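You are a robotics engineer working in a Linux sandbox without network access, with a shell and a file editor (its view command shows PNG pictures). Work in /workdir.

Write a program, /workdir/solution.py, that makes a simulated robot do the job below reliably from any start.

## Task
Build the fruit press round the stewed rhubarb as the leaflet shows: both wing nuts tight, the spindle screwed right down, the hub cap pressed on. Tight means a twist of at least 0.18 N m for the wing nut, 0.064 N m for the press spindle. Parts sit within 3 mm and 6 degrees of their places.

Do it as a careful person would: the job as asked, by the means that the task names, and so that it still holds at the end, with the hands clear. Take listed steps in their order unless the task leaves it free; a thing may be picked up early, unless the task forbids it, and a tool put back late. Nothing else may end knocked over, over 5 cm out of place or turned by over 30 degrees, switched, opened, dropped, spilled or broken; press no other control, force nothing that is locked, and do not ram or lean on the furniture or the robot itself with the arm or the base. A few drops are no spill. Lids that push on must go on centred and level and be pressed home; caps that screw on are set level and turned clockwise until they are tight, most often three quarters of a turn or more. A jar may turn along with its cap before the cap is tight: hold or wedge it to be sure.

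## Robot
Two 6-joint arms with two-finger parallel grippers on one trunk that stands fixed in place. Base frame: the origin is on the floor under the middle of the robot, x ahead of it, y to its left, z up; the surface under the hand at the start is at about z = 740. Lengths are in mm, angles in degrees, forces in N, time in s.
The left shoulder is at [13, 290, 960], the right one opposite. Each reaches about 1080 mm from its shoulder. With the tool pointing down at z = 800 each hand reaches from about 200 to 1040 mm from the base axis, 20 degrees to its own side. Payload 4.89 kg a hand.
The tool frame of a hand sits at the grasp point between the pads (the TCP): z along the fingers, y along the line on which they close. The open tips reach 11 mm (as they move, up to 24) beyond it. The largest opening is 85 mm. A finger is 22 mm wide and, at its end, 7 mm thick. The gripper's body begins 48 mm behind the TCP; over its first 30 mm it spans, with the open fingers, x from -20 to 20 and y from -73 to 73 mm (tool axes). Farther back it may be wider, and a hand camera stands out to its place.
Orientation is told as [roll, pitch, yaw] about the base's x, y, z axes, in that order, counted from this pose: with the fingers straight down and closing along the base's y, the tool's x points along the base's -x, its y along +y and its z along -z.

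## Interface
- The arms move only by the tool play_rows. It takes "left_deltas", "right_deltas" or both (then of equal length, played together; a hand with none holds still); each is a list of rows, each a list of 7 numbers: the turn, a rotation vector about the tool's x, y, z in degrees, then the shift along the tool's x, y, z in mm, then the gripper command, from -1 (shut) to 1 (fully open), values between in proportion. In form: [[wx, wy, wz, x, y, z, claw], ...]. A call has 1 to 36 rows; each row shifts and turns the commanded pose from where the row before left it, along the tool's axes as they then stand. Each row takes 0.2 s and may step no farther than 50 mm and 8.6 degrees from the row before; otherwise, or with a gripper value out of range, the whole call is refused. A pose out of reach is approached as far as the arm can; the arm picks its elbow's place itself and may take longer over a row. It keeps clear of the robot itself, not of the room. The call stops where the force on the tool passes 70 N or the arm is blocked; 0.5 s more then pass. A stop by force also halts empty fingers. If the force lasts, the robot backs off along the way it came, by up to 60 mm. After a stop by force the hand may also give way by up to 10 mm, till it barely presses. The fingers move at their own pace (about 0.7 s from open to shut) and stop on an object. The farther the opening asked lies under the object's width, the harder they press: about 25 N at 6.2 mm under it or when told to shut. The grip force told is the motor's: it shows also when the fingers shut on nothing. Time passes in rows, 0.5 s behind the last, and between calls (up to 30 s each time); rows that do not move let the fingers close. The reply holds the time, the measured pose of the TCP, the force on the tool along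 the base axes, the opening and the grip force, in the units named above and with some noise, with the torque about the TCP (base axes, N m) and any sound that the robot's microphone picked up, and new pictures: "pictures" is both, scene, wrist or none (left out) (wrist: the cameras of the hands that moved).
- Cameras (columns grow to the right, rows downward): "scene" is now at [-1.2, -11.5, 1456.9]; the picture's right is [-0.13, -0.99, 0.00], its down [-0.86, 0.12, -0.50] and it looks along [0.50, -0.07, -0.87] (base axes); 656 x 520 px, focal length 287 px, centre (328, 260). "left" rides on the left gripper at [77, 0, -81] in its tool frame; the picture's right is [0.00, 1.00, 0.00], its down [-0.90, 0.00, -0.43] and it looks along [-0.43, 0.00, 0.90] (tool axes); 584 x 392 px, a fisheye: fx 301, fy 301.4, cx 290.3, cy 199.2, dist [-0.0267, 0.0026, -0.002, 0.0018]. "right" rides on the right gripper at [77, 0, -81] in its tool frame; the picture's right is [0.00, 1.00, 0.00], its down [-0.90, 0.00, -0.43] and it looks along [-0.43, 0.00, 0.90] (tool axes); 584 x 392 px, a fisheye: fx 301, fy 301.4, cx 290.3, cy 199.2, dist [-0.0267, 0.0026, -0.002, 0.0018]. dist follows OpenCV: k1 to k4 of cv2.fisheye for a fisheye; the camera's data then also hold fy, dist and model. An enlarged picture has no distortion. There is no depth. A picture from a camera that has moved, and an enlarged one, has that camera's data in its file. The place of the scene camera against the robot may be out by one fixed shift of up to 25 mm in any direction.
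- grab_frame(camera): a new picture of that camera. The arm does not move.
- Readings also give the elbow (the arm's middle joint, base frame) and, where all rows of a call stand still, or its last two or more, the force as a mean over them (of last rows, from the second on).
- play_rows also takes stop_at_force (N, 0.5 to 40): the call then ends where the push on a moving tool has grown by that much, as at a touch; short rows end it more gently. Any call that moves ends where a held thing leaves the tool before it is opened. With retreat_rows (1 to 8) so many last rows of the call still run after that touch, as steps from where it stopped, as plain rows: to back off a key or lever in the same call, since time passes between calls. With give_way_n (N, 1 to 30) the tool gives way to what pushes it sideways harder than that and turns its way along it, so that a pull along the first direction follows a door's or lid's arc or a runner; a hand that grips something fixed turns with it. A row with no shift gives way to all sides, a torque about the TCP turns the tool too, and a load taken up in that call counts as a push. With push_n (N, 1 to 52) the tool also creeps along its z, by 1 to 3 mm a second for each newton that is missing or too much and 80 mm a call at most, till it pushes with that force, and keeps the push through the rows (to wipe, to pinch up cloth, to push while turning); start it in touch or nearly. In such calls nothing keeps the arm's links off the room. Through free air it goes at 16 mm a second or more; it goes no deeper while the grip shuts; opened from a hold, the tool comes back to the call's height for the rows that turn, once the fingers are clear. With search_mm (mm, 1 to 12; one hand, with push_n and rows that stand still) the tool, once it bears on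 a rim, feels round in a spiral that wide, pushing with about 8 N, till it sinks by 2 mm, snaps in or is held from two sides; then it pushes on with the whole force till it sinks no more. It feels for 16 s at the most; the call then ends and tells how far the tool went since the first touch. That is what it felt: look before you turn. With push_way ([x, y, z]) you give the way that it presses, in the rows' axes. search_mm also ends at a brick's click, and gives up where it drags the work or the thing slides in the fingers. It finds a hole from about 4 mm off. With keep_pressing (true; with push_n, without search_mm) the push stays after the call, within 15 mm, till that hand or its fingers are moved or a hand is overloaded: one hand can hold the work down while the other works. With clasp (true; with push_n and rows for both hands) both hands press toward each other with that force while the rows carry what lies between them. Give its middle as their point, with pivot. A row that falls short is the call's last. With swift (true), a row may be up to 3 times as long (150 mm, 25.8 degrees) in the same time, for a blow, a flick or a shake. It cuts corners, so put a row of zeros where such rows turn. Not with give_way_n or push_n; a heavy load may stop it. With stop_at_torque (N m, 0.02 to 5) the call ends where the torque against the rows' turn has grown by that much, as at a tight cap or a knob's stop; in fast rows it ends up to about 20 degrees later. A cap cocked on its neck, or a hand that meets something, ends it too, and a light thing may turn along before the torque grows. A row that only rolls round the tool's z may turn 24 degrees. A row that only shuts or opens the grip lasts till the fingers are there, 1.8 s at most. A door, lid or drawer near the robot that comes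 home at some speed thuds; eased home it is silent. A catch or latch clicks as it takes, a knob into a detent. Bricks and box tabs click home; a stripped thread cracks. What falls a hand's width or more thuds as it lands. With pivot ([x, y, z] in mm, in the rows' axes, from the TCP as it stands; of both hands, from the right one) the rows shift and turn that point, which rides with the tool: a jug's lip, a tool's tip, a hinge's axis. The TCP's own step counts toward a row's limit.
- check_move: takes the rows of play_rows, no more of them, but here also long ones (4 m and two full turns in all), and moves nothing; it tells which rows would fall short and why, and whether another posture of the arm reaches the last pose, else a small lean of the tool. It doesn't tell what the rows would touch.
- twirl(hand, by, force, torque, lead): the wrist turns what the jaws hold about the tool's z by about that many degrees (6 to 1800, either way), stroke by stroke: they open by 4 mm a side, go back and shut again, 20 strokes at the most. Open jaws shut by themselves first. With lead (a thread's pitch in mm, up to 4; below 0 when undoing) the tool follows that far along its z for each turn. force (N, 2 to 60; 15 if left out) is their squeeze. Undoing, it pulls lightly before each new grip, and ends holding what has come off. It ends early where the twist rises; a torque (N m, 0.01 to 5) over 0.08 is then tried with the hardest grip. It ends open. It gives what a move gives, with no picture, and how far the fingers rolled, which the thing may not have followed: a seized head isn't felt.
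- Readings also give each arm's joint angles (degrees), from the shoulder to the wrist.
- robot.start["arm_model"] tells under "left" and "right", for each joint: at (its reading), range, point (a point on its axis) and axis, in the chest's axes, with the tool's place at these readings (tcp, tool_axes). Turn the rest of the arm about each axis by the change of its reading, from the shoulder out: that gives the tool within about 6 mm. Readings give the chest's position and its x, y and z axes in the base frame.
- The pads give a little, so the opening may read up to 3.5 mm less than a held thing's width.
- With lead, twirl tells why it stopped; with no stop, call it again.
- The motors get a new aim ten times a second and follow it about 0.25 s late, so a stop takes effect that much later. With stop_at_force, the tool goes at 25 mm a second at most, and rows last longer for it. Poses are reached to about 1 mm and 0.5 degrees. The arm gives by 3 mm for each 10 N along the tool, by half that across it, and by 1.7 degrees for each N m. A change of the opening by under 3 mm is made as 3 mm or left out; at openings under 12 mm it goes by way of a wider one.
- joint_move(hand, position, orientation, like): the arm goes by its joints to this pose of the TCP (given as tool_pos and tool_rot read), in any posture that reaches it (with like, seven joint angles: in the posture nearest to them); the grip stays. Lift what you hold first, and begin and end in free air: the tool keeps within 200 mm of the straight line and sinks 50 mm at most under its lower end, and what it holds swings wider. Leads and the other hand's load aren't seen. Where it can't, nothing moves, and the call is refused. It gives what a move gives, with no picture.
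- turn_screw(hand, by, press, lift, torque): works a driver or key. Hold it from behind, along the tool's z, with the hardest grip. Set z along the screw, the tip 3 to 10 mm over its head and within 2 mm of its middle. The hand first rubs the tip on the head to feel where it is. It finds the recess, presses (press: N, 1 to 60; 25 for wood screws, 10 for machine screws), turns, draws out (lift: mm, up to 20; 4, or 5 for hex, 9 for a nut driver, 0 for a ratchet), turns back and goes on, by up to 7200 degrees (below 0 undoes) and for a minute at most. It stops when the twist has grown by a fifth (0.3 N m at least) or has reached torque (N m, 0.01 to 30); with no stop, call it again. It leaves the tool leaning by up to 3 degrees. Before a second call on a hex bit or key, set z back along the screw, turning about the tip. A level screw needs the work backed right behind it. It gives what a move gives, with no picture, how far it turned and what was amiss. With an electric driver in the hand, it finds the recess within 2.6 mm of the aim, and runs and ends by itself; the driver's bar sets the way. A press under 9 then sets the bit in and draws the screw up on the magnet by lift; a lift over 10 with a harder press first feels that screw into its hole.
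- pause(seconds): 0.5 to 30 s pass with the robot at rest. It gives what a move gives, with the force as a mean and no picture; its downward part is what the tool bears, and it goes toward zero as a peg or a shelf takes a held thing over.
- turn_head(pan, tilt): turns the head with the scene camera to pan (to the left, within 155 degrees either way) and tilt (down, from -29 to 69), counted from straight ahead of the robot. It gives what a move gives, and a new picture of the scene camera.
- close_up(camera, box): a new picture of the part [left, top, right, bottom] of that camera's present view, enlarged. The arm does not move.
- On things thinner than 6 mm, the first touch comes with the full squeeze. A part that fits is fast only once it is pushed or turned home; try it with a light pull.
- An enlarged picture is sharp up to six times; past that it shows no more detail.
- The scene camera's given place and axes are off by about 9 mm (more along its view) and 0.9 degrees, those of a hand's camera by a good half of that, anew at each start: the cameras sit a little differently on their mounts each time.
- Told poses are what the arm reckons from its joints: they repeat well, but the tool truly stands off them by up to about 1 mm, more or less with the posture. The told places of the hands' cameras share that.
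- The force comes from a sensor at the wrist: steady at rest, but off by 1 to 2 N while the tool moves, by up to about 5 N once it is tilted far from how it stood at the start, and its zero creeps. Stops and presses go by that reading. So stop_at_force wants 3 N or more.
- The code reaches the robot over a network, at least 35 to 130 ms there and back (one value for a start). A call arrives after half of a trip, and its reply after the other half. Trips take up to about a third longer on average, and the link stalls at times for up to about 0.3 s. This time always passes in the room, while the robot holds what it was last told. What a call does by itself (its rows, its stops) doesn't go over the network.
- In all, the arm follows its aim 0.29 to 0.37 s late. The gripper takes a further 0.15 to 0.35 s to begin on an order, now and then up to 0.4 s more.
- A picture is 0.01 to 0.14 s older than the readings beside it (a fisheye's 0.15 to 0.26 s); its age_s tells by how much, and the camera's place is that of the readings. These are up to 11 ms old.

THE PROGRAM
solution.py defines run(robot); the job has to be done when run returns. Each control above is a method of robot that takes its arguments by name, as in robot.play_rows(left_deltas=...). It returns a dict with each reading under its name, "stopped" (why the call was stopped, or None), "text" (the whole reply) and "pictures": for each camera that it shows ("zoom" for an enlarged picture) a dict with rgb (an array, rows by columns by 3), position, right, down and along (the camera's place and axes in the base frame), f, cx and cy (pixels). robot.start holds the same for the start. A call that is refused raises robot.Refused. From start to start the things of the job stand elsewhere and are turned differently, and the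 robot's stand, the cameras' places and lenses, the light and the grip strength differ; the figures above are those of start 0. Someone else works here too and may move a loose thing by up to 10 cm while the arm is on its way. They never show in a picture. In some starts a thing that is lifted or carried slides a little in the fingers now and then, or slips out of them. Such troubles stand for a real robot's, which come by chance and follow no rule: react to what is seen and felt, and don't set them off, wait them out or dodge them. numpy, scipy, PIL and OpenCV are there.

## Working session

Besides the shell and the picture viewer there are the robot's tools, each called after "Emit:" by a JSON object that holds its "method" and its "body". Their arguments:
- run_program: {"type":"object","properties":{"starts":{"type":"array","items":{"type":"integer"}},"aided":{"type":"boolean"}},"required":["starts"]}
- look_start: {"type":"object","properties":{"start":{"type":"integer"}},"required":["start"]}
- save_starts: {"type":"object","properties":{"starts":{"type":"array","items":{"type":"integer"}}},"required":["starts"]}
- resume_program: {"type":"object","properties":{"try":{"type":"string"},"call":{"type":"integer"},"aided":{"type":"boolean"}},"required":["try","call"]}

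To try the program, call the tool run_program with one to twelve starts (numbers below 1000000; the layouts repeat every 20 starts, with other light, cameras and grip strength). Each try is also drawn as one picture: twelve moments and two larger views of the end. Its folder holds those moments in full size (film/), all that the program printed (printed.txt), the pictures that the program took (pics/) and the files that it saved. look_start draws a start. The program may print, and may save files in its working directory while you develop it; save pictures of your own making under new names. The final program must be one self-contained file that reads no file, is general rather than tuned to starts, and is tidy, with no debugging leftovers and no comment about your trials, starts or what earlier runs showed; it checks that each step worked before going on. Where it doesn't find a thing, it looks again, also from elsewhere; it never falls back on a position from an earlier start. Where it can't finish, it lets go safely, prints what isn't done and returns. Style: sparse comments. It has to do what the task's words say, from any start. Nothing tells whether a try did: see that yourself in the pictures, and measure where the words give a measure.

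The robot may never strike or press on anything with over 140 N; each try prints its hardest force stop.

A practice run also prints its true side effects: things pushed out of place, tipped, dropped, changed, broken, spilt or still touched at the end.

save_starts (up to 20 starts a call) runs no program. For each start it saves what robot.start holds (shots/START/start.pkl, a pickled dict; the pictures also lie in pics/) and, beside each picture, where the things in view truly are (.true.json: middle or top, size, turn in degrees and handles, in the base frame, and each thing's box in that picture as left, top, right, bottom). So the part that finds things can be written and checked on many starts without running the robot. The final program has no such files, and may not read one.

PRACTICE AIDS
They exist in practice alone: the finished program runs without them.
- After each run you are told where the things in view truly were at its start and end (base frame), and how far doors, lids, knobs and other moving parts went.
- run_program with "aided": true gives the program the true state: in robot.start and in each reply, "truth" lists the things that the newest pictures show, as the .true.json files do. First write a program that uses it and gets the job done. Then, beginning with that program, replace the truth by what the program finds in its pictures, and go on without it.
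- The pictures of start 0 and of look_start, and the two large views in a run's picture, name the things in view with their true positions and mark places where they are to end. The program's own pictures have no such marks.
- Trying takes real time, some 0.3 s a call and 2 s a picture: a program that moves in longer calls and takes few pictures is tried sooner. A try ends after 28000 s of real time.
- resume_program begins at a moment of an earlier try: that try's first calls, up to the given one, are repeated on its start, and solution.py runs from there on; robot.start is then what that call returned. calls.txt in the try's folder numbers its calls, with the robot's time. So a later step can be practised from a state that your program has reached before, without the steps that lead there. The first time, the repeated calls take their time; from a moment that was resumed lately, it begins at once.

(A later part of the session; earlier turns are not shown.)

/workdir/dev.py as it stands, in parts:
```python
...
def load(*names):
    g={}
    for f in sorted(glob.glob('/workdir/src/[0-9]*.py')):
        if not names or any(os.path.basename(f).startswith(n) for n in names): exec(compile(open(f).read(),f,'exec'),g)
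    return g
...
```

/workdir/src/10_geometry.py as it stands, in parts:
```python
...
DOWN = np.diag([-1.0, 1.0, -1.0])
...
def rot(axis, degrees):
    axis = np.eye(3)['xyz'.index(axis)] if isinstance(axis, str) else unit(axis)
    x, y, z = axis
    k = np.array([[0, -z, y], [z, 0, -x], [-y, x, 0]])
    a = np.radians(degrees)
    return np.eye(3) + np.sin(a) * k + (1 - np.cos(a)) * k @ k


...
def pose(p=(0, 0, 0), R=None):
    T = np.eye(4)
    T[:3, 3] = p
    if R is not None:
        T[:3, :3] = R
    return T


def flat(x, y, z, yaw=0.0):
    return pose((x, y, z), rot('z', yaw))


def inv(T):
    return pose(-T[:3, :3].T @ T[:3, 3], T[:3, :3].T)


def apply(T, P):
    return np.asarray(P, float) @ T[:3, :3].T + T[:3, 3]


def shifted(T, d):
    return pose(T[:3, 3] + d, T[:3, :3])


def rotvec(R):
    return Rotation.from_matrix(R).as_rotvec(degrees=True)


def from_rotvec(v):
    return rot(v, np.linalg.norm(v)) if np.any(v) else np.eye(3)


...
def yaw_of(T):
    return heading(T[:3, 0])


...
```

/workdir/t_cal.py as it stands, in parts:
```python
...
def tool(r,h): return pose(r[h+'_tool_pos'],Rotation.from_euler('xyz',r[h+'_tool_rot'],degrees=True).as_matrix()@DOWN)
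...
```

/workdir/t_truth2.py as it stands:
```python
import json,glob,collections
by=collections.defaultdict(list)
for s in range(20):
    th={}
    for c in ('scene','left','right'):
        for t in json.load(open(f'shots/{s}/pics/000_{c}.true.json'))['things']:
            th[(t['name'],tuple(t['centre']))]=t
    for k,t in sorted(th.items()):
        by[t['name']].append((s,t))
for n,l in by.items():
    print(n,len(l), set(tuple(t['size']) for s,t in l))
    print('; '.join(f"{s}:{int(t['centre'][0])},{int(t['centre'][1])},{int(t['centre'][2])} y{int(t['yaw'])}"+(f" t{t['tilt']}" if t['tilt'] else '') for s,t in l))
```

View /workdir/start0/pics/000_scene.png

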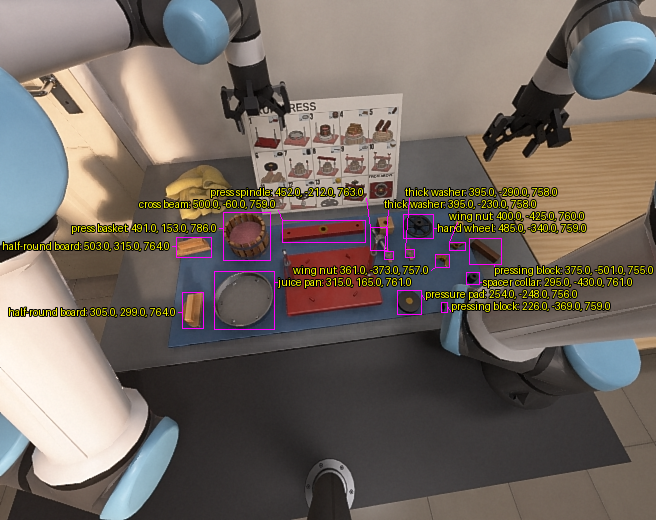

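```bash
cd /workdir; python3 t_truth2.py; cat shots/0/pics/000_scene.true.json | head -c 2500; ls pics; ls runs/006_start0 runs/006_start0/pics | head -80
```

```text
cross beam 20 {(236.0, 34.0, 20.0)}
0:500,-60,759 y-90; 1:600,-60,759 y-90; 2:500,-10,759 y-90; 3:800,-60,759 y-90; 4:550,-60,759 y-90; 5:616,-44,759 y106; 6:650,40,759 y-90; 7:504,17,759 y-111; 8:600,-10,759 y-90; 9:500,-110,759 y-90; 10:550,-10,759 y-90; 11:500,-10,759 y-90; 12:500,-110,759 y-90; 13:597,19,759 y98; 14:550,-110,759 y-90; 15:509,-38,759 y89; 16:500,-60,759 y-90; 17:650,-60,759 y-90; 18:600,-10,759 y-90; 19:550,-60,759 y-90
half-round board 40 {(92.0, 45.0, 31.0)}
0:305,299,764 y0; 0:503,315,764 y-82; 1:388,302,764 y137; 1:603,314,764 y-177; 2:305,348,764 y0; 2:529,346,764 y-93; 3:605,299,764 y0; 3:711,316,764 y-108; 4:335,302,764 y-83; 4:521,323,764 y-2; 5:493,312,764 y93; 5:592,318,764 y-72; 6:455,398,764 y0; 6:585,398,764 y0; 7:382,362,764 y-142; 7:493,335,764 y118; 8:408,363,764 y-146; 8:621,337,764 y-22; 9:305,249,764 y0; 9:538,222,764 y-171; 10:344,346,764 y-24; 10:556,359,764 y20; 11:286,367,764 y-81; 11:435,348,764 y0; 12:313,257,764 y-171; 12:454,261,764 y35; 13:405,349,764 y0; 13:569,342,764 y38; 14:355,249,764 y0; 14:485,249,764 y0; 15:468,357,764 y-102; 15:577,344,764 y-19; 16:295,297,764 y-9; 16:495,288,764 y75; 17:455,299,764 y0; 17:599,315,764 y125; 18:407,366,764 y-121; 18:560,360,764 y-32; 19:355,298,764 y0; 19:556,279,764 y145
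hand wheel 20 {(89.0, 89.0, 24.0)}
0:485,-340,759 y-90; 1:585,-340,759 y-90; 2:485,-290,759 y-90; 3:811,-338,759 y-7; 4:535,-340,759 y-90; 5:585,-340,759 y-90; 6:635,-240,759 y-90; 7:514,-311,759 y-161; 8:585,-290,759 y-90; 9:485,-390,759 y-90; 10:535,-290,759 y-90; 11:485,-290,759 y-90; 12:485,-390,759 y-90; 13:585,-290,759 y-90; 14:535,-390,759 y-90; 15:535,-290,759 y-90; 16:485,-340,759 y-90; 17:427,-495,755 y-89 t8; 18:608,-284,759 y-168; 19:523,-338,759 y165
juice pan 20 {(148.0, 148.0, 24.0)}
0:315,165,761 y-90; 1:415,165,761 y-90; 2:300,209,761 y-173; 3:615,165,761 y-90; 4:365,165,761 y-90; 5:426,161,761 y100; 6:438,267,761 y-168; 7:303,216,761 y-172; 8:415,215,761 y-90; 9:315,115,761 y-90; 10:365,215,761 y-90; 11:315,215,761 y-90; 12:315,115,761 y-90; 13:382,209,761 y-85; 14:365,115,761 y-90; 15:335,232,761 y-177; 16:315,165,761 y-90; 17:465,165,761 y-90; 18:389,210,761 y169; 19:365,165,761 y-90
press basket 20 {(112.0, 109.0, 75.0)}
0:491,153,786 y-136; 1:580,165,786 y-90; 2:480,215,786 y-90; 3:780,165,786 y-90; 4:530,165,786 y-90; 5:580,165,786 y-90; 6:630,265,786 y-90; 7:480,215,786 y-90; 8:563,184,786 y-85; 9:480,115,786 y-90; 10:530,215,786 y-90; 11:480,215,786 y-90; 12:472,129,786 y-12; 13:580,215,786 y-90; 14:544,125,786 y20; 15:561,179,786 y-180; 16:480,165,786 y-90; 17:630,165,786 y-90; 18:583,197,786 y95; 19:530,165,786 y-90
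press spindle 20 {(30.0, 30.0, 96.0)}
0:452,-212,763 y49 t78; 1:557,-263,764 y94 t90; 2:490,-190,797 y-90; 3:750,-236,764 y57 t90; 4:534,-205,764 y-156 t90; 5:553,-224,764 y68 t90; 6:677,-150,764 y-32 t90; 7:482,-233,764 y-16 t90; 8:590,-190,797 y-90; 9:490,-290,797 y-90; 10:492,-179,764 y67 t90; 11:450,-205,764 y115 t90; 12:490,-290,797 y-90; 13:542,-206,764 y65 t90; 14:495,-307,764 y161 t90; 15:558,-103,764 y-105 t90; 16:452,-249,764 y100 t90; 17:650,-278,764 y26 t90; 18:600,-149,764 y7 t90; 19:566,-212,764 y68 t90
pressing block 40 {(20.0, 80.0, 20.0)}
0:226,-369,759 y177; 0:375,-501,755 y-51 t8; 1:369,-453,759 y172; 1:409,-294,759 y-103; 2:227,9,759 y3; 2:326,-281,759 y178; 3:528,-226,759 y101; 3:538,-328,759 y-67; 4:352,-243,759 y-48; 4:439,-492,750 y96 t90; 5:347,-233,759 y135; 5:358,-441,759 y4; 6:396,-152,759 y-91; 6:457,-225,759 y-144; 7:271,-419,759 y-90; 7:319,-232,759 y109; 8:399,-311,759 y82; 8:458,-432,757 y174 t10; 9:244,-276,759 y-59; 9:307,-390,759 y12; 10:309,-396,759 y167; 10:346,-314,759 y102; 11:221,-444,750 y-85 t90; 11:222,-176,759 y74; 12:241,-546,750 y83; 12:370,-554,755 y-36 t7; 13:326,-215,759 y-116; 13:600,-445,750 y80; 14:284,-276,759 y104; 14:386,-472,759 y103; 15:277,-183,759 y35; 15:292,-283,759 y-65; 16:224,-71,759 y175; 16:295,-290,759 y-90; 17:373,-236,759 y-29; 17:562,-500,750 y-103; 18:395,-240,759 y-90; 18:429,-181,759 y97; 19:297,-489,750 y75; 19:339,-272,759 y-178
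pressure pad 20 {(58.0, 58.0, 14.0)}
0:254,-248,756 y121; 1:411,-366,756 y-88; 2:367,-451,747 y0; 3:797,-502,747 y-65; 4:335,-357,756 y-90; 5:378,-329,756 y94; 6:413,-401,747 y126; 7:226,-256,756 y-155; 8:395,-413,756 y-18; 9:338,-550,747 y-71; 10:549,-393,756 y-47; 11:396,-432,753 y-25 t13; 12:285,-407,756 y-90; 13:414,-439,752 y34 t11; 14:335,-407,756 y-90; 15:493,-450,747 y145; 16:236,-454,756 y37; 17:381,-327,756 y114; 18:321,-372,756 y117; 19:289,-390,756 y-179
spacer collar 40 {(22.0, 21.0, 24.0)}
0:242,-468,761 y-32; 0:295,-430,761 y123; 1:455,-425,761 y-94; 1:541,-423,761 y47; 2:224,-323,761 y-37; 2:240,-373,761 y-123; 3:555,-493,752 y82; 3:614,-363,761 y-160; 4:293,-493,750 y3 t90; 4:353,-420,761 y118; 5:403,-497,750 y170 t90; 5:575,-450,761 y157; 6:380,-316,761 y-29; 6:637,-404,752 y168; 7:201,-138,750 y-90 t90; 7:357,-347,761 y92; 8:320,-447,750 y-3 t90; 8:353,-178,761 y-48; 9:227,-483,761 y172; 9:417,-461,761 y167; 10:320,-224,761 y-55; 10:365,-445,750 y2 t90; 11:234,-386,761 y-122; 11:328,-409,761 y-115; 12:298,-463,761 y-118; 12:519,-548,752 y-94; 13:333,-339,761 y58; 13:480,-309,761 y-69; 14:278,-413,761 y154; 14:299,-498,761 y136; 15:301,-379,761 y95; 15:490,-181,761 y-179; 16:326,-366,761 y72; 16:489,-490,750 y-3 t90; 17:465,-284,761 y-163; 17:641,-380,761 y98; 18:353,-451,752 y105; 18:470,-451,752 y19; 19:371,-457,761 y59; 19:495,-425,761 y3
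thick washer 40 {(24.0, 23.0, 3.0)}
0:395,-290,758 y-90; 0:395,-230,758 y-90; 1:495,-290,758 y-90; 1:495,-230,758 y-90; 2:395,-240,758 y-90; 2:395,-180,758 y-90; 3:695,-290,758 y-90; 3:695,-230,758 y-90; 4:445,-290,758 y-90; 4:445,-230,758 y-90; 5:495,-290,758 y-90; 5:495,-230,758 y-90; 6:545,-190,758 y-90; 6:545,-130,758 y-90; 7:395,-240,758 y-90; 7:395,-180,758 y-90; 8:495,-240,758 y-90; 8:495,-180,758 y-90; 9:395,-340,758 y-90; 9:395,-280,758 y-90; 10:445,-240,758 y-90; 10:445,-180,758 y-90; 11:395,-240,758 y-90; 11:395,-180,758 y-90; 12:395,-340,758 y-90; 12:395,-280,758 y-90; 13:495,-240,758 y-90; 13:495,-180,758 y-90; 14:445,-340,758 y-90; 14:445,-280,758 y-90; 15:445,-240,758 y-90; 15:445,-180,758 y-90; 16:395,-290,758 y-90; 16:395,-230,758 y-90; 17:545,-290,758 y-90; 17:545,-230,758 y-90; 18:495,-240,758 y-90; 18:495,-180,758 y-90; 19:445,-290,758 y-90; 19:445,-230,758 y-90
wing nut 40 {(42.0, 17.0, 22.0)}
0:361,-373,757 y-136 t90; 0:400,-425,760 y-90; 1:452,-485,748 y21 t123; 1:507,-366,757 y-44 t90; 2:279,-248,757 y-12 t90; 2:292,-431,748 y78 t91; 3:621,-433,757 y-80 t90; 3:625,-284,757 y-127 t90; 4:474,-415,757 y162 t90; 4:516,-491,748 y-163 t90; 5:456,-346,757 y146 t90; 5:478,-443,757 y-155 t90; 6:533,-397,748 y-114 t90; 6:543,-277,757 y2 t90; 7:341,-444,748 y-90 t90; 7:409,-323,757 y-42 t90; 8:486,-290,757 y8 t90; 8:550,-443,748 y-109 t90; 9:370,-405,760 y-90; 9:461,-547,748 y85 t90; 10:417,-425,748 y155 t88; 10:445,-297,757 y-157 t90; 11:289,-414,757 y-74 t90; 11:393,-301,757 y83 t90; 12:356,-474,757 y-13 t90; 12:375,-398,757 y56 t90; 13:387,-327,757 y125 t90; 13:493,-365,757 y-107 t90; 14:381,-533,749 y18 t131; 14:442,-414,757 y59 t90; 15:412,-261,757 y-91 t90; 15:463,-363,757 y-121 t90; 16:369,-492,748 y-173 t90; 16:400,-393,757 y18 t90; 17:508,-339,757 y-76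 t90; 17:591,-316,757 y87 t90; 18:455,-284,757 y42 t90; 18:527,-402,757 y-31 t90; 19:431,-382,757 y-153 t90; 19:452,-485,748 y32 t90
{"time_s": 0.0, "things": [{"name": "juice pan", "centre": [315.0, 165.0, 761.0], "size": [148.0, 148.0, 24.0], "yaw": -90.0, "tilt": 0, "foot_top_z": [749.0, 773.0], "box": [214, 271, 274, 329]}, {"name": "press basket", "centre": [491.0, 153.0, 786.0], "size": [112.0, 109.0, 75.0], "yaw": -136.0, "tilt": 0, "foot_top_z": [749.0, 824.0], "box": [223, 212, 270, 260]}, {"name": "half-round board", "centre": [305.0, 299.0, 764.0], "size": [92.0, 45.0, 31.0], "yaw": 0.0, "tilt": 0, "foot_top_z": [749.0, 780.0], "box": [182, 292, 203, 328]}, {"name": "pressing block", "centre": [375.0, -501.0, 755.0], "size": [20.0, 80.0, 20.0], "yaw": -51.0, "tilt": 8, "foot_top_z": [740.0, 769.0], "box": [469, 238, 501, 264]}, {"name": "spacer collar", "centre": [242.0, -468.0, 761.0], "size": [22.0, 21.0, 24.0], "yaw": -32.0, "tilt": 0, "foot_top_z": [749.0, 773.0]}, {"name": "thick washer", "centre": [395.0, -230.0, 758.0], "size": [24.0, 23.0, 3.0], "yaw": -90.0, "tilt": 0, "foot_top_z": [757.0, 760.0], "box": [384, 251, 393, 259]}, {"name": "half-round board", "centre": [503.0, 315.0, 764.0], "size": [92.0, 45.0, 31.0], "yaw": -82.0, "tilt": 0, "foot_top_z": [749.0, 780.0], "box": [176, 237, 211, 257]}, {"name": "pressing block", "centre": [226.0, -369.0, 759.0], "size": [20.0, 80.0, 20.0], "yaw": 177.0, "tilt": 0, "foot_top_z": [749.0, 769.0], "box": [441, 302, 447, 312]}, {"name": "spacer collar", "centre": [295.0, -430.0, 761.0], "size": [22.0, 21.0, 24.0], "yaw": 123.0, "tilt": 0, "foot_top_z": [749.0, 773.0], "box": [466, 272, 479, 284]}, {"name": "thick washer", "centre": [395.0, -290.0, 758.0], "size": [24.0, 23.0, 3.0], "yaw": -90.0, "tilt": 0, "foot_top_z":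 [757.0, 760.0], "box": [405, 249, 414, 257]}, {"name": "pressure pad", "centre": [254.0, -248.0, 756.0], "size": [58.0, 58.0, 14.0], "yaw": 121.0, "tilt": 0, "foot_top_z": [749.0, 763.0], "box": [397, 290, 421, 314]}, {"name": "cross beam", "centre": [500.0, -60.0, 759.0], "size": [236.0, 34.0, 20.0], "yaw": -90.0, "tilt": 0, "foot_top_z": [749.0, 769.0], "box": [282, 220, 365, 242]}, {"name": "hand wheel", "centre": [485.0, -340.0, 759.0], "size": [89.0, 89.0, 24.0], "yaw": -90.0, "tilt": 0, "foot_top_z": [747.0, 771.0], "box": [403, 214, 433, 238]}, {"name": "wing nut", "centre": [361.0, -373.0, 757.0], "size": [42.0, 17.0, 22.0], "yaw": -136.0, "tilt": 90, "foot_top_z": [743.0, 771.0], "box": [435, 254, 449, 267]}, {"name": "wing nut", "centre": [400.0, -425.0, 760.0], "size": [42.0, 17.0, 22.0], "yaw": -9a.png
b.png
c.png
ov0.png
ov12.png
ov16.png
ov4.png
ov8.png
runs/006_start0:
calls.txt
film
film.png
log.txt
pics
printed.txt
shots.pkl
solution.py

runs/006_start0/pics:
000_left.json
000_left.png
000_right.json
000_right.png
000_scene.json
000_scene.png
004_zoom.json
004_zoom.png
006_zoom.json
006_zoom.png
008_zoom.json
008_zoom.png
011_zoom.json
011_zoom.png
013_zoom.json
013_zoom.png
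016_zoom.json
016_zoom.png
018_zoom.json
018_zoom.png
021_zoom.json
021_zoom.png
023_zoom.json
023_zoom.png
026_zoom.json
026_zoom.png
031_zoom.json
031_zoom.png
033_zoom.json
033_zoom.png
036_zoom.json
036_zoom.png
038_zoom.json
038_zoom.png
041_zoom.json
041_zoom.png
043_zoom.json
043_zoom.png
046_zoom.json
046_zoom.png
050_zoom.json
050_zoom.png
052_zoom.json
052_zoom.png
055_zoom.json
055_zoom.png
057_zoom.json
057_zoom.png
060_zoom.json
060_zoom.png
062_zoom.json
062_zoom.png
065_zoom.json
065_zoom.png
068_zoom.json
068_zoom.png
070_zoom.json
070_zoom.png
072_zoom.json
072_zoom.png
075_zoom.json
075_zoom.png
077_zoom.json
077_zoom.png
080_zoom.json
080_zoom.png
082_zoom.json
082_zoom.png
084_zoom.json
```

```bash
cd /workdir; for d in runs/00[2-5]*; do echo $d; ls $d/pics | grep png | tr '\n' ' '; echo; done; cat runs/002_start0/solution.py | tail -30; cat mont.py
```

```text
runs/002_start0
000_left.png 000_right.png 000_scene.png 001_zoom.png 002_zoom.png 003_zoom.png 004_zoom.png 005_zoom.png 006_zoom.png 007_zoom.png 008_zoom.png 
runs/003_start0
000_left.png 000_right.png 000_scene.png 002_zoom.png 003_zoom.png 004_zoom.png 005_zoom.png 006_zoom.png 007_zoom.png 008_zoom.png 009_zoom.png 010_zoom.png 011_zoom.png 012_zoom.png 013_zoom.png 014_zoom.png 015_zoom.png 016_zoom.png 
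runs/004_start0
000_left.png 000_right.png 000_scene.png 
runs/005_start0
000_left.png 000_right.png 000_scene.png 005_right.png 006_zoom.png 008_right.png 009_zoom.png 011_right.png 012_zoom.png 015_right.png 016_zoom.png 018_right.png 019_zoom.png 021_right.png 022_zoom.png 025_right.png 026_zoom.png 
import numpy as np, pickle
def run(robot):
    s = robot.start
    print(s['text'])
    print({k:(v if k not in('pictures','text') else None) for k,v in s.items()})
    r = robot.close_up(camera='scene', box=[240,85,410,220])
    print(r['text'])
    r = robot.close_up(camera='scene', box=[240,95,325,160])
    r = robot.close_up(camera='scene', box=[320,95,405,160])
    r = robot.close_up(camera='scene', box=[240,145,325,215])
    r = robot.close_up(camera='scene', box=[320,145,405,215])
    r = robot.close_up(camera='scene', box=[165,200,335,335])
    r = robot.close_up(camera='scene', box=[275,200,400,325])
    r = robot.close_up(camera='scene', box=[365,200,510,325])
    print({k:v for k,v in r['pictures']['zoom'].items() if k!='rgb'}, r['pictures']['zoom']['rgb'].shape)
import sys,cv2,numpy as np,glob
# usage: mont.py out cols width files...
out=sys.argv[1]; cols=int(sys.argv[2]); w=int(sys.argv[3]); fs=sys.argv[4:]
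ims=[]
for f in fs:
    im=cv2.imread(f); im=cv2.resize(im,(w,int(im.shape[0]*w/im.shape[1])),interpolation=cv2.INTER_AREA if w<im.shape[1] else cv2.INTER_CUBIC)
    cv2.putText(im,f.split('/')[-1][:-4],(4,14),0,0.45,(0,255,255),1); ims.append(im)
h=max(i.shape[0] for i in ims)
ims=[np.pad(i,((0,h-i.shape[0]),(0,0),(0,0))) for i in ims]
while len(ims)%cols: ims.append(np.zeros_like(ims[0]))
cv2.imwrite(out,np.vstack([np.hstack(ims[i:i+cols]) for i in range(0,len(ims),cols)]))
```

```bash
cd /workdir; python3 mont.py pics/a.png 4 400 runs/003_start0/pics/0{02,03,04,05,06,07,08,09,10,11,12,13,14,15,16}_zoom.png
```

```text
(no output)
```

View /workdir/pics/a.png

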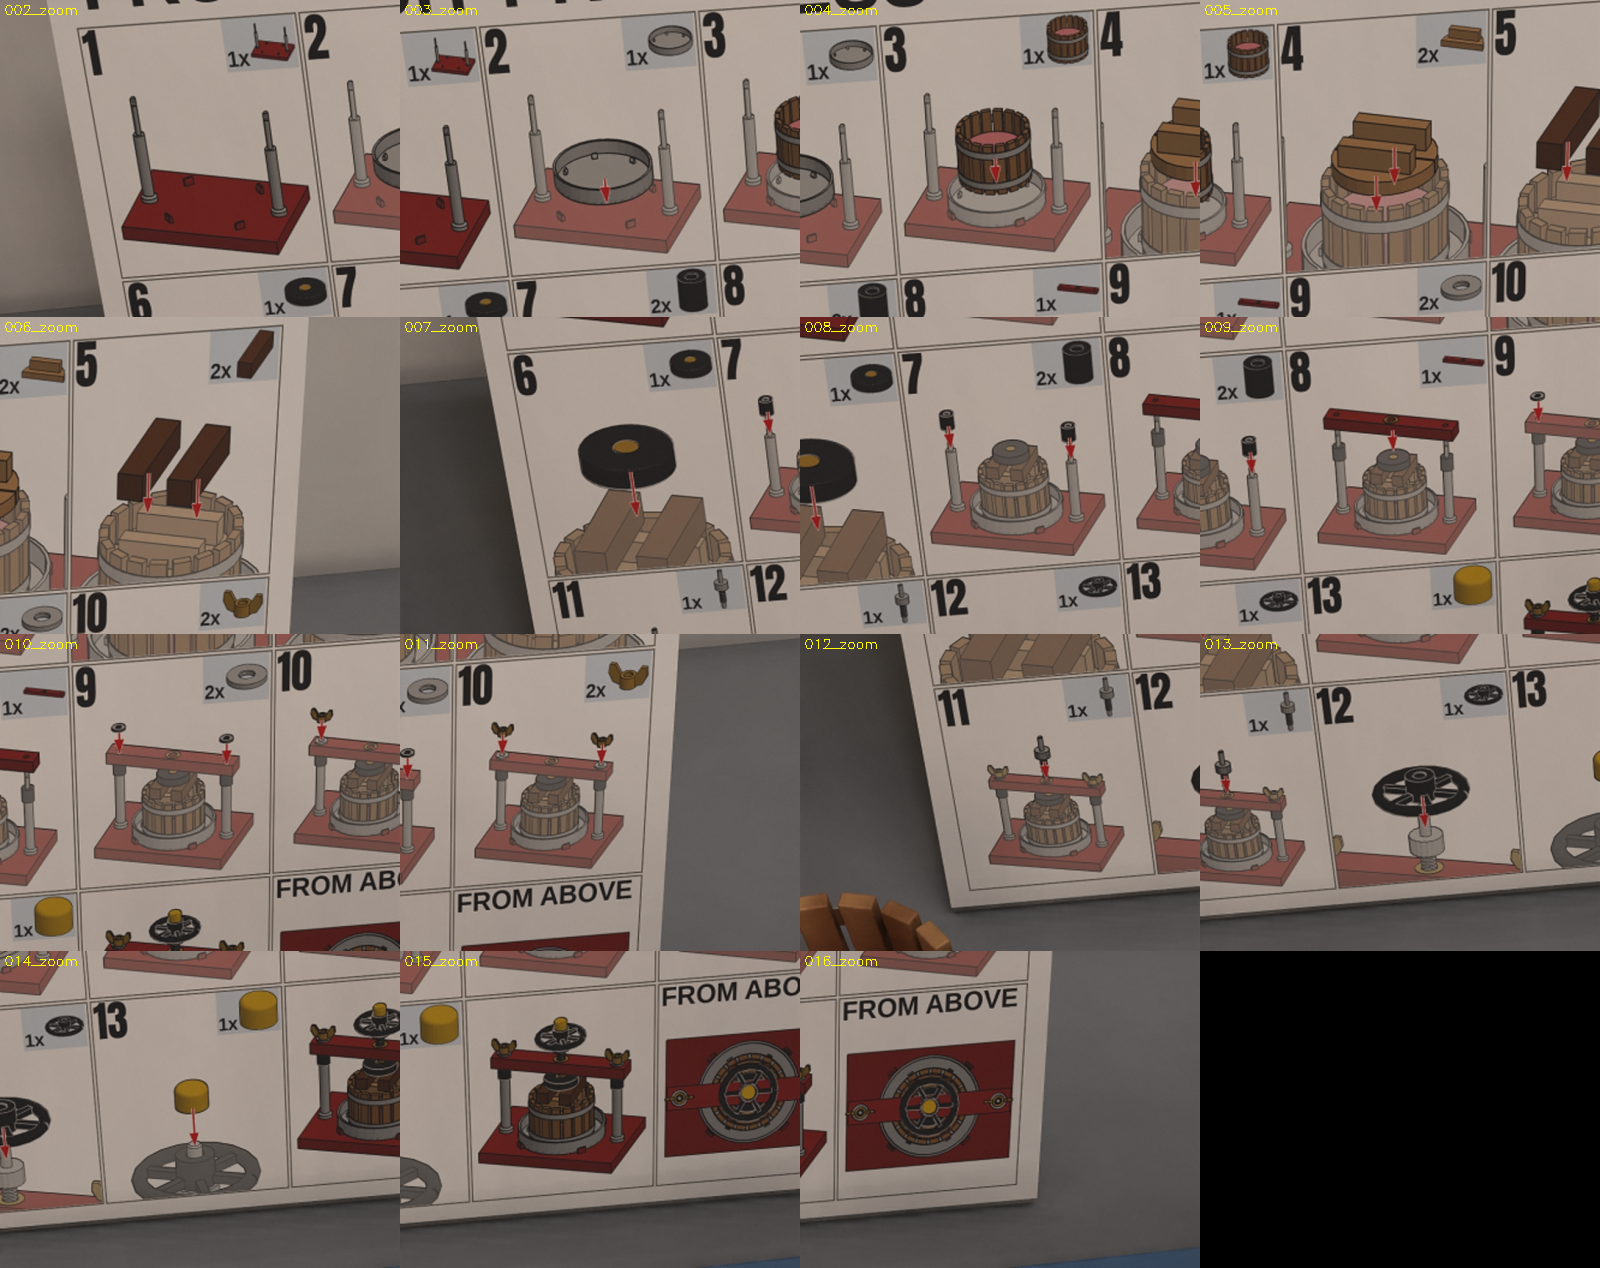

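```bash
cd /workdir; cat > src/xarm.py <<'EOF'

import pickle, time
LOG=open('log.txt','w')
def log(*a): print(*a,file=LOG,flush=True)
np.set_printoptions(precision=1,suppress=True,linewidth=170)
def tool_at(p,yaw=0,pitch=0,roll=0): return pose(p,rot('z',yaw)@rot('y',pitch)@rot('x',roll)@DOWN)
class XArm:
    def __init__(s,robot,h):
        s.robot,s.h=robot,h; s.read(robot.start); s.aim=s.tool.copy(); s.opening=min(85,s.gap)
    def read(s,r):
        h=s.h; s.r=r
        s.tool=pose(r[h+'_tool_pos'],Rotation.from_euler('xyz',r[h+'_tool_rot'],degrees=True).as_matrix()@DOWN)
        s.gap=r[h+'_finger_gap']
    def show(s,tag=''):
        r=s.r;h=s.h
        extra=[l for l in r['text'].split('\n') if not l.startswith(('time','left_','right_','chest','head pan','left joints','right joints'))]
        log('%-10s'%tag,r['time'],r[h+'_tool_pos'],r[h+'_tool_rot'],'err',s.tool[:3,3]-s.aim[:3,3],'F',r[h+'_ft_force'],'T',r[h+'_torque'],'gap',r[h+'_finger_gap'],r[h+'_gripper_force'],r['stopped'] or '',extra or '')
    def rows(s,rows,**kw):
        s.read(s.robot.play_rows(**{s.h+'_deltas':[[float(x) for x in r] for r in rows]},**kw))
    def go(s,*goals,opening=None,step=48,settle=1,tag=None,resync=True,**kw):
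        if opening is not None: s.opening=opening
        claw=min(1,max(-1,s.opening/42.5-1)); rows=[]
        for B in goals:
            A=s.aim; rv=rotvec(A[:3,:3].T@B[:3,:3]); d=B[:3,3]-A[:3,3]
            n=int(max(1,np.ceil(np.linalg.norm(d)/step),np.ceil(np.linalg.norm(rv)/8.3)))
            for i in range(n): rows.append(list(rv/n)+list((A[:3,:3]@from_rotvec(rv*i/n)).T@d/n)+[claw])
            s.aim=B.copy()
        rows+=[[0]*6+[claw]]*settle
        for k in range(0,len(rows),36):
            s.rows(rows[k:k+36],**kw)
            if s.r['stopped']: break
        if tag or s.r['stopped']: s.show(tag or 'STOP')
        if resync and (s.r['stopped'] or 'push_n' in kw): s.aim=s.tool.copy()
    def rel(s,d,**kw): s.go(shifted(s.aim,np.array(d,float)),**kw)
    def grip(s,mm,tag='grip'):
        s.opening=mm; s.rows([[0]*6+[min(1,max(-1,mm/42.5-1))]]); s.show(tag)
    def over(s,T,z=1000,**kw):
        A=s.aim.copy(); A[2,3]=max(z,A[2,3]); B=T.copy(); B[2,3]=z
        s.go(A,B,T,**kw)
    def zoom(s,P,size):
        v=np.array([[0,1,0],[-.9024,0,-.4307],[-.4307,0,.9024]])@(apply(inv(s.tool),np.array(P,float))-[76,0,-81])
        th=np.arctan2(np.hypot(v[0],v[1]),v[2]); u=301*th*v[:2]/max(1e-9,np.hypot(v[0],v[1]))+[290,199]
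        w=size/np.linalg.norm(v)*301/2
        return s.robot.close_up(camera=s.h,box=[float(max(0,u[0]-w)),float(max(0,u[1]-w)),float(min(584,u[0]+w)),float(min(392,u[1]+w))])
    def held(s,size=120): return s.zoom(apply(s.tool,[0,0,25]),size)
def scene(robot,P,size):
    c=SCENE; d=np.array(P,float)-c['position']; z=d@c['along']; u=c['cx']+c['f']*(d@c['right'])/z; v=c['cy']+c['f']*(d@c['down'])/z; w=size/z*c['f']/2
    robot.close_up(camera='scene',box=[float(u-w),float(v-w*.8),float(u+w),float(v+w*.8)])
def tips(w): return 11+np.sqrt(57.5**2-(37-(85-w)/2)**2)-44
EOF
cat > x1.py <<'EOF'
def run(robot):
    global SCENE
    SCENE=robot.grab_frame(camera='scene')['pictures']['scene']
    L,R=XArm(robot,'left'),XArm(robot,'right')
    B=np.array([440.,-60,749])
    # pan by its near rim
    L.over(tool_at((415-72.6,165,749+7+24),90),opening=30,tag='at pan')
    L.grip(0); L.rel((0,0,60),tag='lifted',settle=4); L.held(250); scene(robot,(415,165,820),300)
    L.over(tool_at(B+(-72.6,0,22+7+24+25),90),z=1010,tag='over')
    L.rel((0,0,-32),stop_at_force=6,tag='down',step=5,resync=False)
    L.aim=L.tool.copy()
    L.grip(20); L.rel((0,0,100),tag='up',settle=3); scene(robot,B+(0,0,40),300)
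    # basket by its near wall
    L.over(tool_at((580-51.8,165,749+50+24),90),opening=30,tag='at basket')
    for o in (3,0.5,0): L.grip(o)
    L.rel((0,0,60),tag='lifted',settle=4); L.held(250); scene(robot,(580,165,840),300)
    L.over(tool_at(B+(-51.8,0,25.4+50+24+35),90),z=1030,tag='over')
    L.rel((0,0,-42),stop_at_force=6,tag='down',step=5,resync=False)
    L.aim=L.tool.copy()
    L.grip(20); L.rel((0,0,100),tag='up',settle=3); scene(robot,B+(0,0,60),300)
    # boards
    for (x,y,yaw),goal in (((388,302,137),-90),((603,314,-177),90)):
        P=flat(x,y,749,yaw)@pose((0,-24,0))
        Q=flat(B[0],B[1],B[2]+25.4+43,goal)
        G=tool_at((0,20,15+24),0 if goal<0 else 180,20)
        log(yaw_of(P@G),yaw_of(Q@G))
        L.over(P@G,opening=35,tag='at board')
        for o in (12,9,5,0.5,0): L.grip(o)
        L.rel((0,0,60),tag='lifted',settle=4); L.held(150)
        L.over(shifted(Q@G,(0,0,45)),z=1030,tag='over'); L.held(200)
        L.rel((0,0,-52),stop_at_force=6,tag='down',step=5,resync=False)
        L.aim=L.tool.copy()
        L.grip(24); L.rel((0,0,100),tag='up',settle=3); scene(robot,B+(0,0,80),250)
    L.over(tool_at((450,400,1050)))
EOF
python3 - <<'EOF'
import json
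for c in ('scene','left','right'):
    for t in json.load(open(f'/workdir/shots/1/pics/000_{c}.true.json'))['things']: print(c,t['name'],t['centre'],t['yaw'],t['tilt'],t['foot_top_z'])
EOF
cat src/10_geometry.py src/15_arm.py src/xarm.py x1.py > solution.py
```

```text
scene juice pan [415.0, 165.0, 761.0] -90.0 0 [749.0, 773.0]
scene press basket [580.0, 165.0, 786.0] -90.0 0 [749.0, 824.0]
scene half-round board [388.0, 302.0, 764.0] 137.0 0 [749.0, 780.0]
scene pressing block [409.0, -294.0, 759.0] -103.0 0 [749.0, 769.0]
scene spacer collar [541.0, -423.0, 761.0] 47.0 0 [749.0, 773.0]
scene thick washer [495.0, -230.0, 758.0] -90.0 0 [757.0, 760.0]
scene half-round board [603.0, 314.0, 764.0] -177.0 0 [749.0, 780.0]
scene pressing block [369.0, -453.0, 759.0] 172.0 0 [749.0, 769.0]
scene spacer collar [455.0, -425.0, 761.0] -94.0 0 [749.0, 773.0]
scene thick washer [495.0, -290.0, 758.0] -90.0 0 [757.0, 760.0]
scene pressure pad [411.0, -366.0, 756.0] -88.0 0 [749.0, 763.0]
scene cross beam [600.0, -60.0, 759.0] -90.0 0 [749.0, 769.0]
scene hand wheel [585.0, -340.0, 759.0] -90.0 0 [747.0, 771.0]
scene wing nut [507.0, -366.0, 757.0] -44.0 90 [749.0, 766.0]
scene wing nut [452.0, -485.0, 748.0] 21.0 123 [735.0, 761.0]
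scene press spindle [557.0, -263.0, 764.0] 94.0 90 [749.0, 779.0]
left juice pan [415.0, 165.0, 761.0] -90.0 0 [749.0, 773.0]
left press basket [580.0, 165.0, 786.0] -90.0 0 [749.0, 824.0]
left half-round board [388.0, 302.0, 764.0] 137.0 0 [749.0, 780.0]
left pressing block [409.0, -294.0, 759.0] -103.0 0 [749.0, 769.0]
left spacer collar [541.0, -423.0, 761.0] 47.0 0 [749.0, 773.0]
left thick washer [495.0, -230.0, 758.0] -90.0 0 [757.0, 760.0]
left half-round board [603.0, 314.0, 764.0] -177.0 0 [749.0, 780.0]
left pressing block [369.0, -453.0, 759.0] 172.0 0 [749.0, 769.0]
left spacer collar [455.0, -425.0, 761.0] -94.0 0 [749.0, 773.0]
left thick washer [495.0, -290.0, 758.0] -90.0 0 [757.0, 760.0]
left pressure pad [411.0, -366.0, 756.0] -88.0 0 [749.0, 763.0]
left cross beam [600.0, -60.0, 759.0] -90.0 0 [749.0, 769.0]
left hand wheel [585.0, -340.0, 759.0] -90.0 0 [747.0, 771.0]
left wing nut [507.0, -366.0, 757.0] -44.0 90 [749.0, 766.0]
left wing nut [452.0, -485.0, 748.0] 21.0 123 [735.0, 761.0]
left press spindle [557.0, -263.0, 764.0] 94.0 90 [749.0, 779.0]
right juice pan [415.0, 165.0, 761.0] -90.0 0 [749.0, 773.0]
right press basket [580.0, 165.0, 786.0] -90.0 0 [749.0, 824.0]
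right half-round board [388.0, 302.0, 764.0] 137.0 0 [749.0, 780.0]
right pressing block [409.0, -294.0, 759.0] -103.0 0 [749.0, 769.0]
right spacer collar [541.0, -423.0, 761.0] 47.0 0 [749.0, 773.0]
right thick washer [495.0, -230.0, 758.0] -90.0 0 [757.0, 760.0]
right half-round board [603.0, 314.0, 764.0] -177.0 0 [749.0, 780.0]
right pressing block [369.0, -453.0, 759.0] 172.0 0 [749.0, 769.0]
right spacer collar [455.0, -425.0, 761.0] -94.0 0 [749.0, 773.0]
right thick washer [495.0, -290.0, 758.0] -90.0 0 [757.0, 760.0]
right pressure pad [411.0, -366.0, 756.0] -88.0 0 [749.0, 763.0]
right cross beam [600.0, -60.0, 759.0] -90.0 0 [749.0, 769.0]
right hand wheel [585.0, -340.0, 759.0] -90.0 0 [747.0, 771.0]
right wing nut [507.0, -366.0, 757.0] -44.0 90 [749.0, 766.0]
right wing nut [452.0, -485.0, 748.0] 21.0 123 [735.0, 761.0]
right press spindle [557.0, -263.0, 764.0] 94.0 90 [749.0, 779.0]
```

Emit:
{"method": "run_program", "body": {"starts": [1]}}

```text
start 1: the program ran to its end; ended at 84 s after 52 calls; force stops 0; side effects: none; picture: runs/009_start1/film.png
truly, at the start (base frame, mm): juice pan middle [415.0, 165.0, 761.0], turned -90.0 degrees; press basket middle [580.0, 165.0, 786.0], turned -90.0 degrees; half-round board middle [388.0, 302.0, 764.0], turned 137.0 degrees; pressing block middle [409.0, -294.0, 759.0], turned -103.0 degrees; spacer collar middle [541.0, -423.0, 761.0], turned 47.0 degrees; thick washer middle [495.0, -230.0, 758.0], turned -90.0 degrees; half-round board middle [603.0, 314.0, 764.0], turned -177.0 degrees; pressing block middle [369.0, -453.0, 759.0], turned 172.0 degrees; spacer collar middle [455.0, -425.0, 761.0], turned -94.0 degrees; thick washer middle [495.0, -290.0, 758.0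], turned -90.0 degrees; pressure pad middle [411.0, -366.0, 756.0], turned -88.0 degrees; cross beam middle [600.0, -60.0, 759.0], turned -90.0 degrees; hand wheel middle [585.0, -340.0, 759.0], turned -90.0 degrees; wing nut middle [507.0, -366.0, 757.0], turned -44.0 degrees; wing nut middle [452.0, -485.0, 748.0], turned 21.0 degrees; press spindle middle [557.0, -263.0, 764.0], turned 94.0 degrees
truly, at the end (base frame, mm): juice pan middle [439.0, -61.0, 785.0], turned -90.0 degrees; press basket middle [441.0, -60.0, 814.0], turned -90.0 degrees; half-round board middle [407.0, 221.0, 764.0], turned 166.0 degrees; pressing block middle [409.0, -294.0, 759.0], turned -103.0 degrees; spacer collar middle [541.0, -423.0, 761.0], turned 47.0 degrees; thick washer middle [495.0, -230.0, 758.0], turned -90.0 degrees; half-round board middle [418.0, -60.0, 837.0], turned 90.0 degrees; pressing block middle [369.0, -453.0, 759.0], turned 172.0 degrees; spacer collar middle [455.0, -425.0, 761.0], turned -94.0 degrees; thick washer middle [495.0, -290.0, 758.0], turned -90.0 degrees; pressure pad middle [411.0, -366.0, 756.0], turned -88.0 degrees; cross beam middle [600.0, -60.0, 759.0], turned -90.0 degrees; hand wheel middle [585.0, -340.0, 759.0], turned -90.0 degrees; wing nut middle [505.0, -364.0, 757.0], turned -44.0 degrees; wing nut middle [452.0, -485.0, 748.0], turned 21.0 degrees; press spindle middle [558.0, -263.0, 764.0], turned 36.0 degrees
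```

```bash
cd /workdir; cat runs/009_start1/log.txt; python3 mont.py pics/a.png 4 400 runs/009_start1/pics/*zoom.png
```

```text
at pan     5.0 [341.8, 164.3, 779.5] [0.1, 0.2, 90.1] err [-0.6 -0.7 -0.5] F [0.1, 0.2, -0.2] T [-0.03, 0.01, 0.0] gap 30.4 0.1  
grip       6.5 [341.8, 164.6, 779.5] [0.0, 0.2, 90.2] err [-0.6 -0.4 -0.5] F [-0.6, 0.0, -0.3] T [0.04, -0.03, 0.05] gap 4.5 22.4  
lifted     8.4 [342.5, 164.9, 839.2] [0.3, 0.2, 90.1] err [ 0.1 -0.1 -0.8] F [0.2, 0.1, -2.4] T [-0.02, 0.15, -0.02] gap 4.5 22.6  
over       12.1 [367.1, -60.9, 826.4] [0.1, -0.1, 90.1] err [-0.3 -0.9 -0.6] F [-0.5, -0.4, -1.6] T [0.06, 0.06, 0.01] gap 4.5 22.8  
down       14.1 [367.0, -60.5, 803.5] [-0.1, -0.1, 90.1] err [-0.4 -0.5  8.5] F [0.0, -0.1, -0.6] T [-0.04, 0.04, -0.03] gap 4.5 22.3 stopped in row 7 (left hand): the force on the tool changed by as much as was asked; the commanded pose now lies on the row's line, as far along as the tool got ["stopped in row 7 (left hand): the force on the tool changed by as much as was asked; the commanded pose now lies on the row's line, as far along as the tool got"]
grip       15.4 [367.0, -60.6, 803.7] [0.0, -0.1, 90.1] err [ 0.  -0.1  0.2] F [0.1, -0.1, 0.5] T [0.0, 0.01, 0.0] gap 20.0 0.0  
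up         17.4 [367.5, -60.2, 903.3] [0.0, -0.1, 90.1] err [ 0.5  0.3 -0.2] F [0.0, -0.5, 0.3] T [0.07, 0.0, -0.03] gap 20.0 0.2  
at basket  20.9 [529.0, 165.3, 822.2] [0.0, -0.1, 90.1] err [ 0.8  0.3 -0.8] F [-0.3, 0.1, 0.4] T [-0.03, -0.05, -0.01] gap 30.1 0.0  
grip       22.5 [528.6, 165.3, 822.0] [0.0, -0.1, 90.0] err [ 0.4  0.3 -1. ] F [-0.7, -0.1, 0.4] T [0.0, -0.09, -0.03] gap 6.4 23.8  
grip       23.4 [528.6, 165.3, 822.0] [0.0, -0.1, 90.0] err [ 0.4  0.3 -1. ] F [-0.6, -0.3, 0.4] T [-0.01, -0.11, -0.05] gap 6.4 23.9  
grip       24.3 [528.6, 165.3, 822.0] [0.0, -0.1, 90.0] err [ 0.4  0.3 -1. ] F [-0.4, -0.2, 0.4] T [-0.01, -0.08, -0.06] gap 6.4 23.8  
lifted     26.2 [528.9, 165.1, 882.5] [-0.1, 0.0, 90.1] err [ 0.7  0.1 -0.5] F [0.3, -0.4, -4.7] T [0.03, 0.29, -0.02] gap 6.4 24.3  
over       30.0 [388.5, -59.8, 883.8] [0.2, 0.2, 90.0] err [0.3 0.2 0.4] F [-0.4, -0.1, -4.2] T [-0.02, 0.18, 0.01] gap 6.4 24.2  
down       32.6 [388.5, -60.3, 850.1] [-0.5, 0.1, 90.0] err [ 0.3 -0.3  8.7] F [0.2, -0.5, -1.0] T [0.02, 0.18, -0.01] gap 6.4 23.8 stopped in row 10 (left hand): the force on the tool changed by as much as was asked; the commanded pose now lies on the row's line, as far along as the tool got ["stopped in row 10 (left hand): the force on the tool changed by as much as was asked; the commanded pose now lies on the row's line, as far along as the tool got"]
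grip       33.9 [388.6, -60.3, 850.1] [-0.1, 0.1, 90.0] err [0.1 0.  0. ] F [-0.2, -0.3, 0.4] T [0.03, -0.04, 0.0] gap 20.3 0.0  
up         35.8 [388.8, -60.3, 949.8] [0.0, 0.1, 90.0] err [ 0.3  0.  -0.3] F [0.1, 0.0, 0.1] T [-0.03, 0.02, -0.02] gap 20.3 0.0  
-43.0 90.00000000000001
at board   39.8 [390.2, 305.1, 788.6] [0.0, 19.7, 136.7] err [-0.5  0.2  0.6] F [-0.9, -0.7, 0.4] T [0.09, -0.1, 0.07] gap 35.2 0.1  
grip       41.5 [390.0, 305.1, 788.5] [0.0, 19.7, 137.2] err [-0.7  0.2  0.5] F [-0.4, -0.7, 0.7] T [0.1, -0.02, 0.05] gap 14.1 18.9  
grip       42.4 [390.1, 305.1, 788.5] [0.0, 19.7, 137.2] err [-0.6  0.2  0.5] F [-1.2, -0.9, 2.7] T [0.14, 0.0, 0.05] gap 14.1 19.4  
grip       43.3 [390.1, 305.1, 788.5] [0.0, 19.7, 137.2] err [-0.6  0.2  0.5] F [-0.5, -0.9, 0.9] T [0.13, -0.03, 0.06] gap 14.1 19.4  
grip       44.2 [390.1, 305.1, 788.5] [0.0, 19.7, 137.2] err [-0.6  0.2  0.5] F [-0.4, -0.9, 1.0] T [0.14, -0.02, 0.06] gap 14.1 18.9  
grip       45.1 [390.1, 305.1, 788.6] [0.0, 19.7, 137.2] err [-0.6  0.2  0.6] F [-0.6, -1.1, 0.9] T [0.16, -0.06, 0.08] gap 14.1 18.9  
lifted     47.0 [391.0, 304.7, 848.5] [0.0, 19.7, 137.2] err [ 0.3 -0.2  0.5] F [0.2, -0.6, 0.7] T [0.1, 0.05, 0.01] gap 14.1 19.3  
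over       49.4 [407.2, 224.2, 1030.4] [-0.1, 19.7, 166.2] err [-52.8 284.2 129. ] F [0.2, -1.0, 0.9] T [0.15, 0.1, 0.05] gap 14.1 19.3  ['left hand out of reach, approached as far as the arm can: row 8 (row 8: joint 6 at its end (1 is at the shoulder); short by 5.0 mm and 2.0 degrees)']
down       52.6 [406.9, 224.4, 979.2] [-0.1, 19.7, 166.1] err [-53.1 284.4 129.8] F [0.1, -0.8, 0.2] T [0.11, 0.02, 0.05] gap 14.1 18.8  
grip       53.9 [406.9, 224.4, 979.2] [-0.1, 19.7, 166.1] err [0. 0. 0.] F [0.2, -0.8, 0.5] T [0.11, 0.04, 0.06] gap 24.0 0.1  ['heard: thud']
up         55.8 [406.4, 224.6, 1079.0] [-0.1, 19.7, 166.1] err [-0.5  0.2 -0.2] F [0.0, -1.1, 0.3] T [0.14, -0.01, 0.06] gap 24.0 0.0  
-177.0 89.99999999999999
at board   62.4 [603.0, 318.1, 788.2] [-0.1, 19.9, 3.2] err [0.2 0.1 0.2] F [-0.6, 1.0, 1.0] T [-0.15, -0.11, 0.03] gap 35.2 0.0  
grip       63.7 [603.0, 318.2, 788.3] [-0.1, 19.8, 3.2] err [0.2 0.2 0.3] F [-0.7, 1.5, 0.8] T [-0.19, -0.12, 0.04] gap 14.1 19.1  
grip       64.6 [603.0, 318.1, 788.3] [-0.1, 19.8, 3.2] err [0.2 0.1 0.3] F [-0.9, 1.1, 0.7] T [-0.14, -0.14, 0.02] gap 14.1 18.9  
grip       65.5 [603.0, 318.1, 788.3] [-0.1, 19.8, 3.2] err [0.2 0.1 0.3] F [-0.8, 1.2, 0.7] T [-0.16, -0.12, 0.02] gap 14.1 18.9  
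grip       66.4 [603.0, 318.1, 788.3] [-0.1, 19.8, 3.2] err [0.2 0.1 0.3] F [-0.8, 0.9, 0.7] T [-0.13, -0.1, 0.01] gap 14.1 18.8  
grip       67.3 [603.0, 318.1, 788.3] [-0.1, 19.8, 3.2] err [0.2 0.1 0.3] F [-0.8, 1.1, 0.8] T [-0.16, -0.12, 0.02] gap 14.1 18.6  
lifted     69.2 [602.9, 318.0, 847.6] [-0.1, 19.8, 3.2] err [ 0.1  0.  -0.4] F [-0.6, 1.2, -0.6] T [-0.18, -0.07, 0.02] gap 14.1 18.7  
over       74.0 [421.4, -60.3, 902.2] [0.2, 19.8, -89.6] err [ 1.4 -0.3  0.8] F [-0.6, -0.6, -0.2] T [0.06, -0.1, -0.04] gap 14.1 19.0  
down       76.9 [421.6, -60.4, 861.2] [0.2, 19.9, -89.6] err [ 1.6 -0.4 11.8] F [0.5, -0.4, 1.1] T [0.07, 0.02, 0.02] gap 14.1 19.0 stopped in row 11 (left hand): the force on the tool changed by as much as was asked; the commanded pose now lies on the row's line, as far along as the tool got ["stopped in row 11 (left hand): the force on the tool changed by as much as was asked; the commanded pose now lies on the row's line, as far along as the tool got"]
grip       78.2 [421.6, -60.4, 861.2] [0.2, 19.9, -89.6] err [0. 0. 0.] F [0.3, -0.5, 0.5] T [0.04, 0.02, 0.01] gap 24.0 0.0  
up         80.1 [421.3, -60.1, 961.0] [0.2, 19.9, -89.6] err [-0.3  0.3 -0.2] F [-0.4, -0.7, -0.6] T [0.11, -0.08, -0.06] gap 24.0 0.1  
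```

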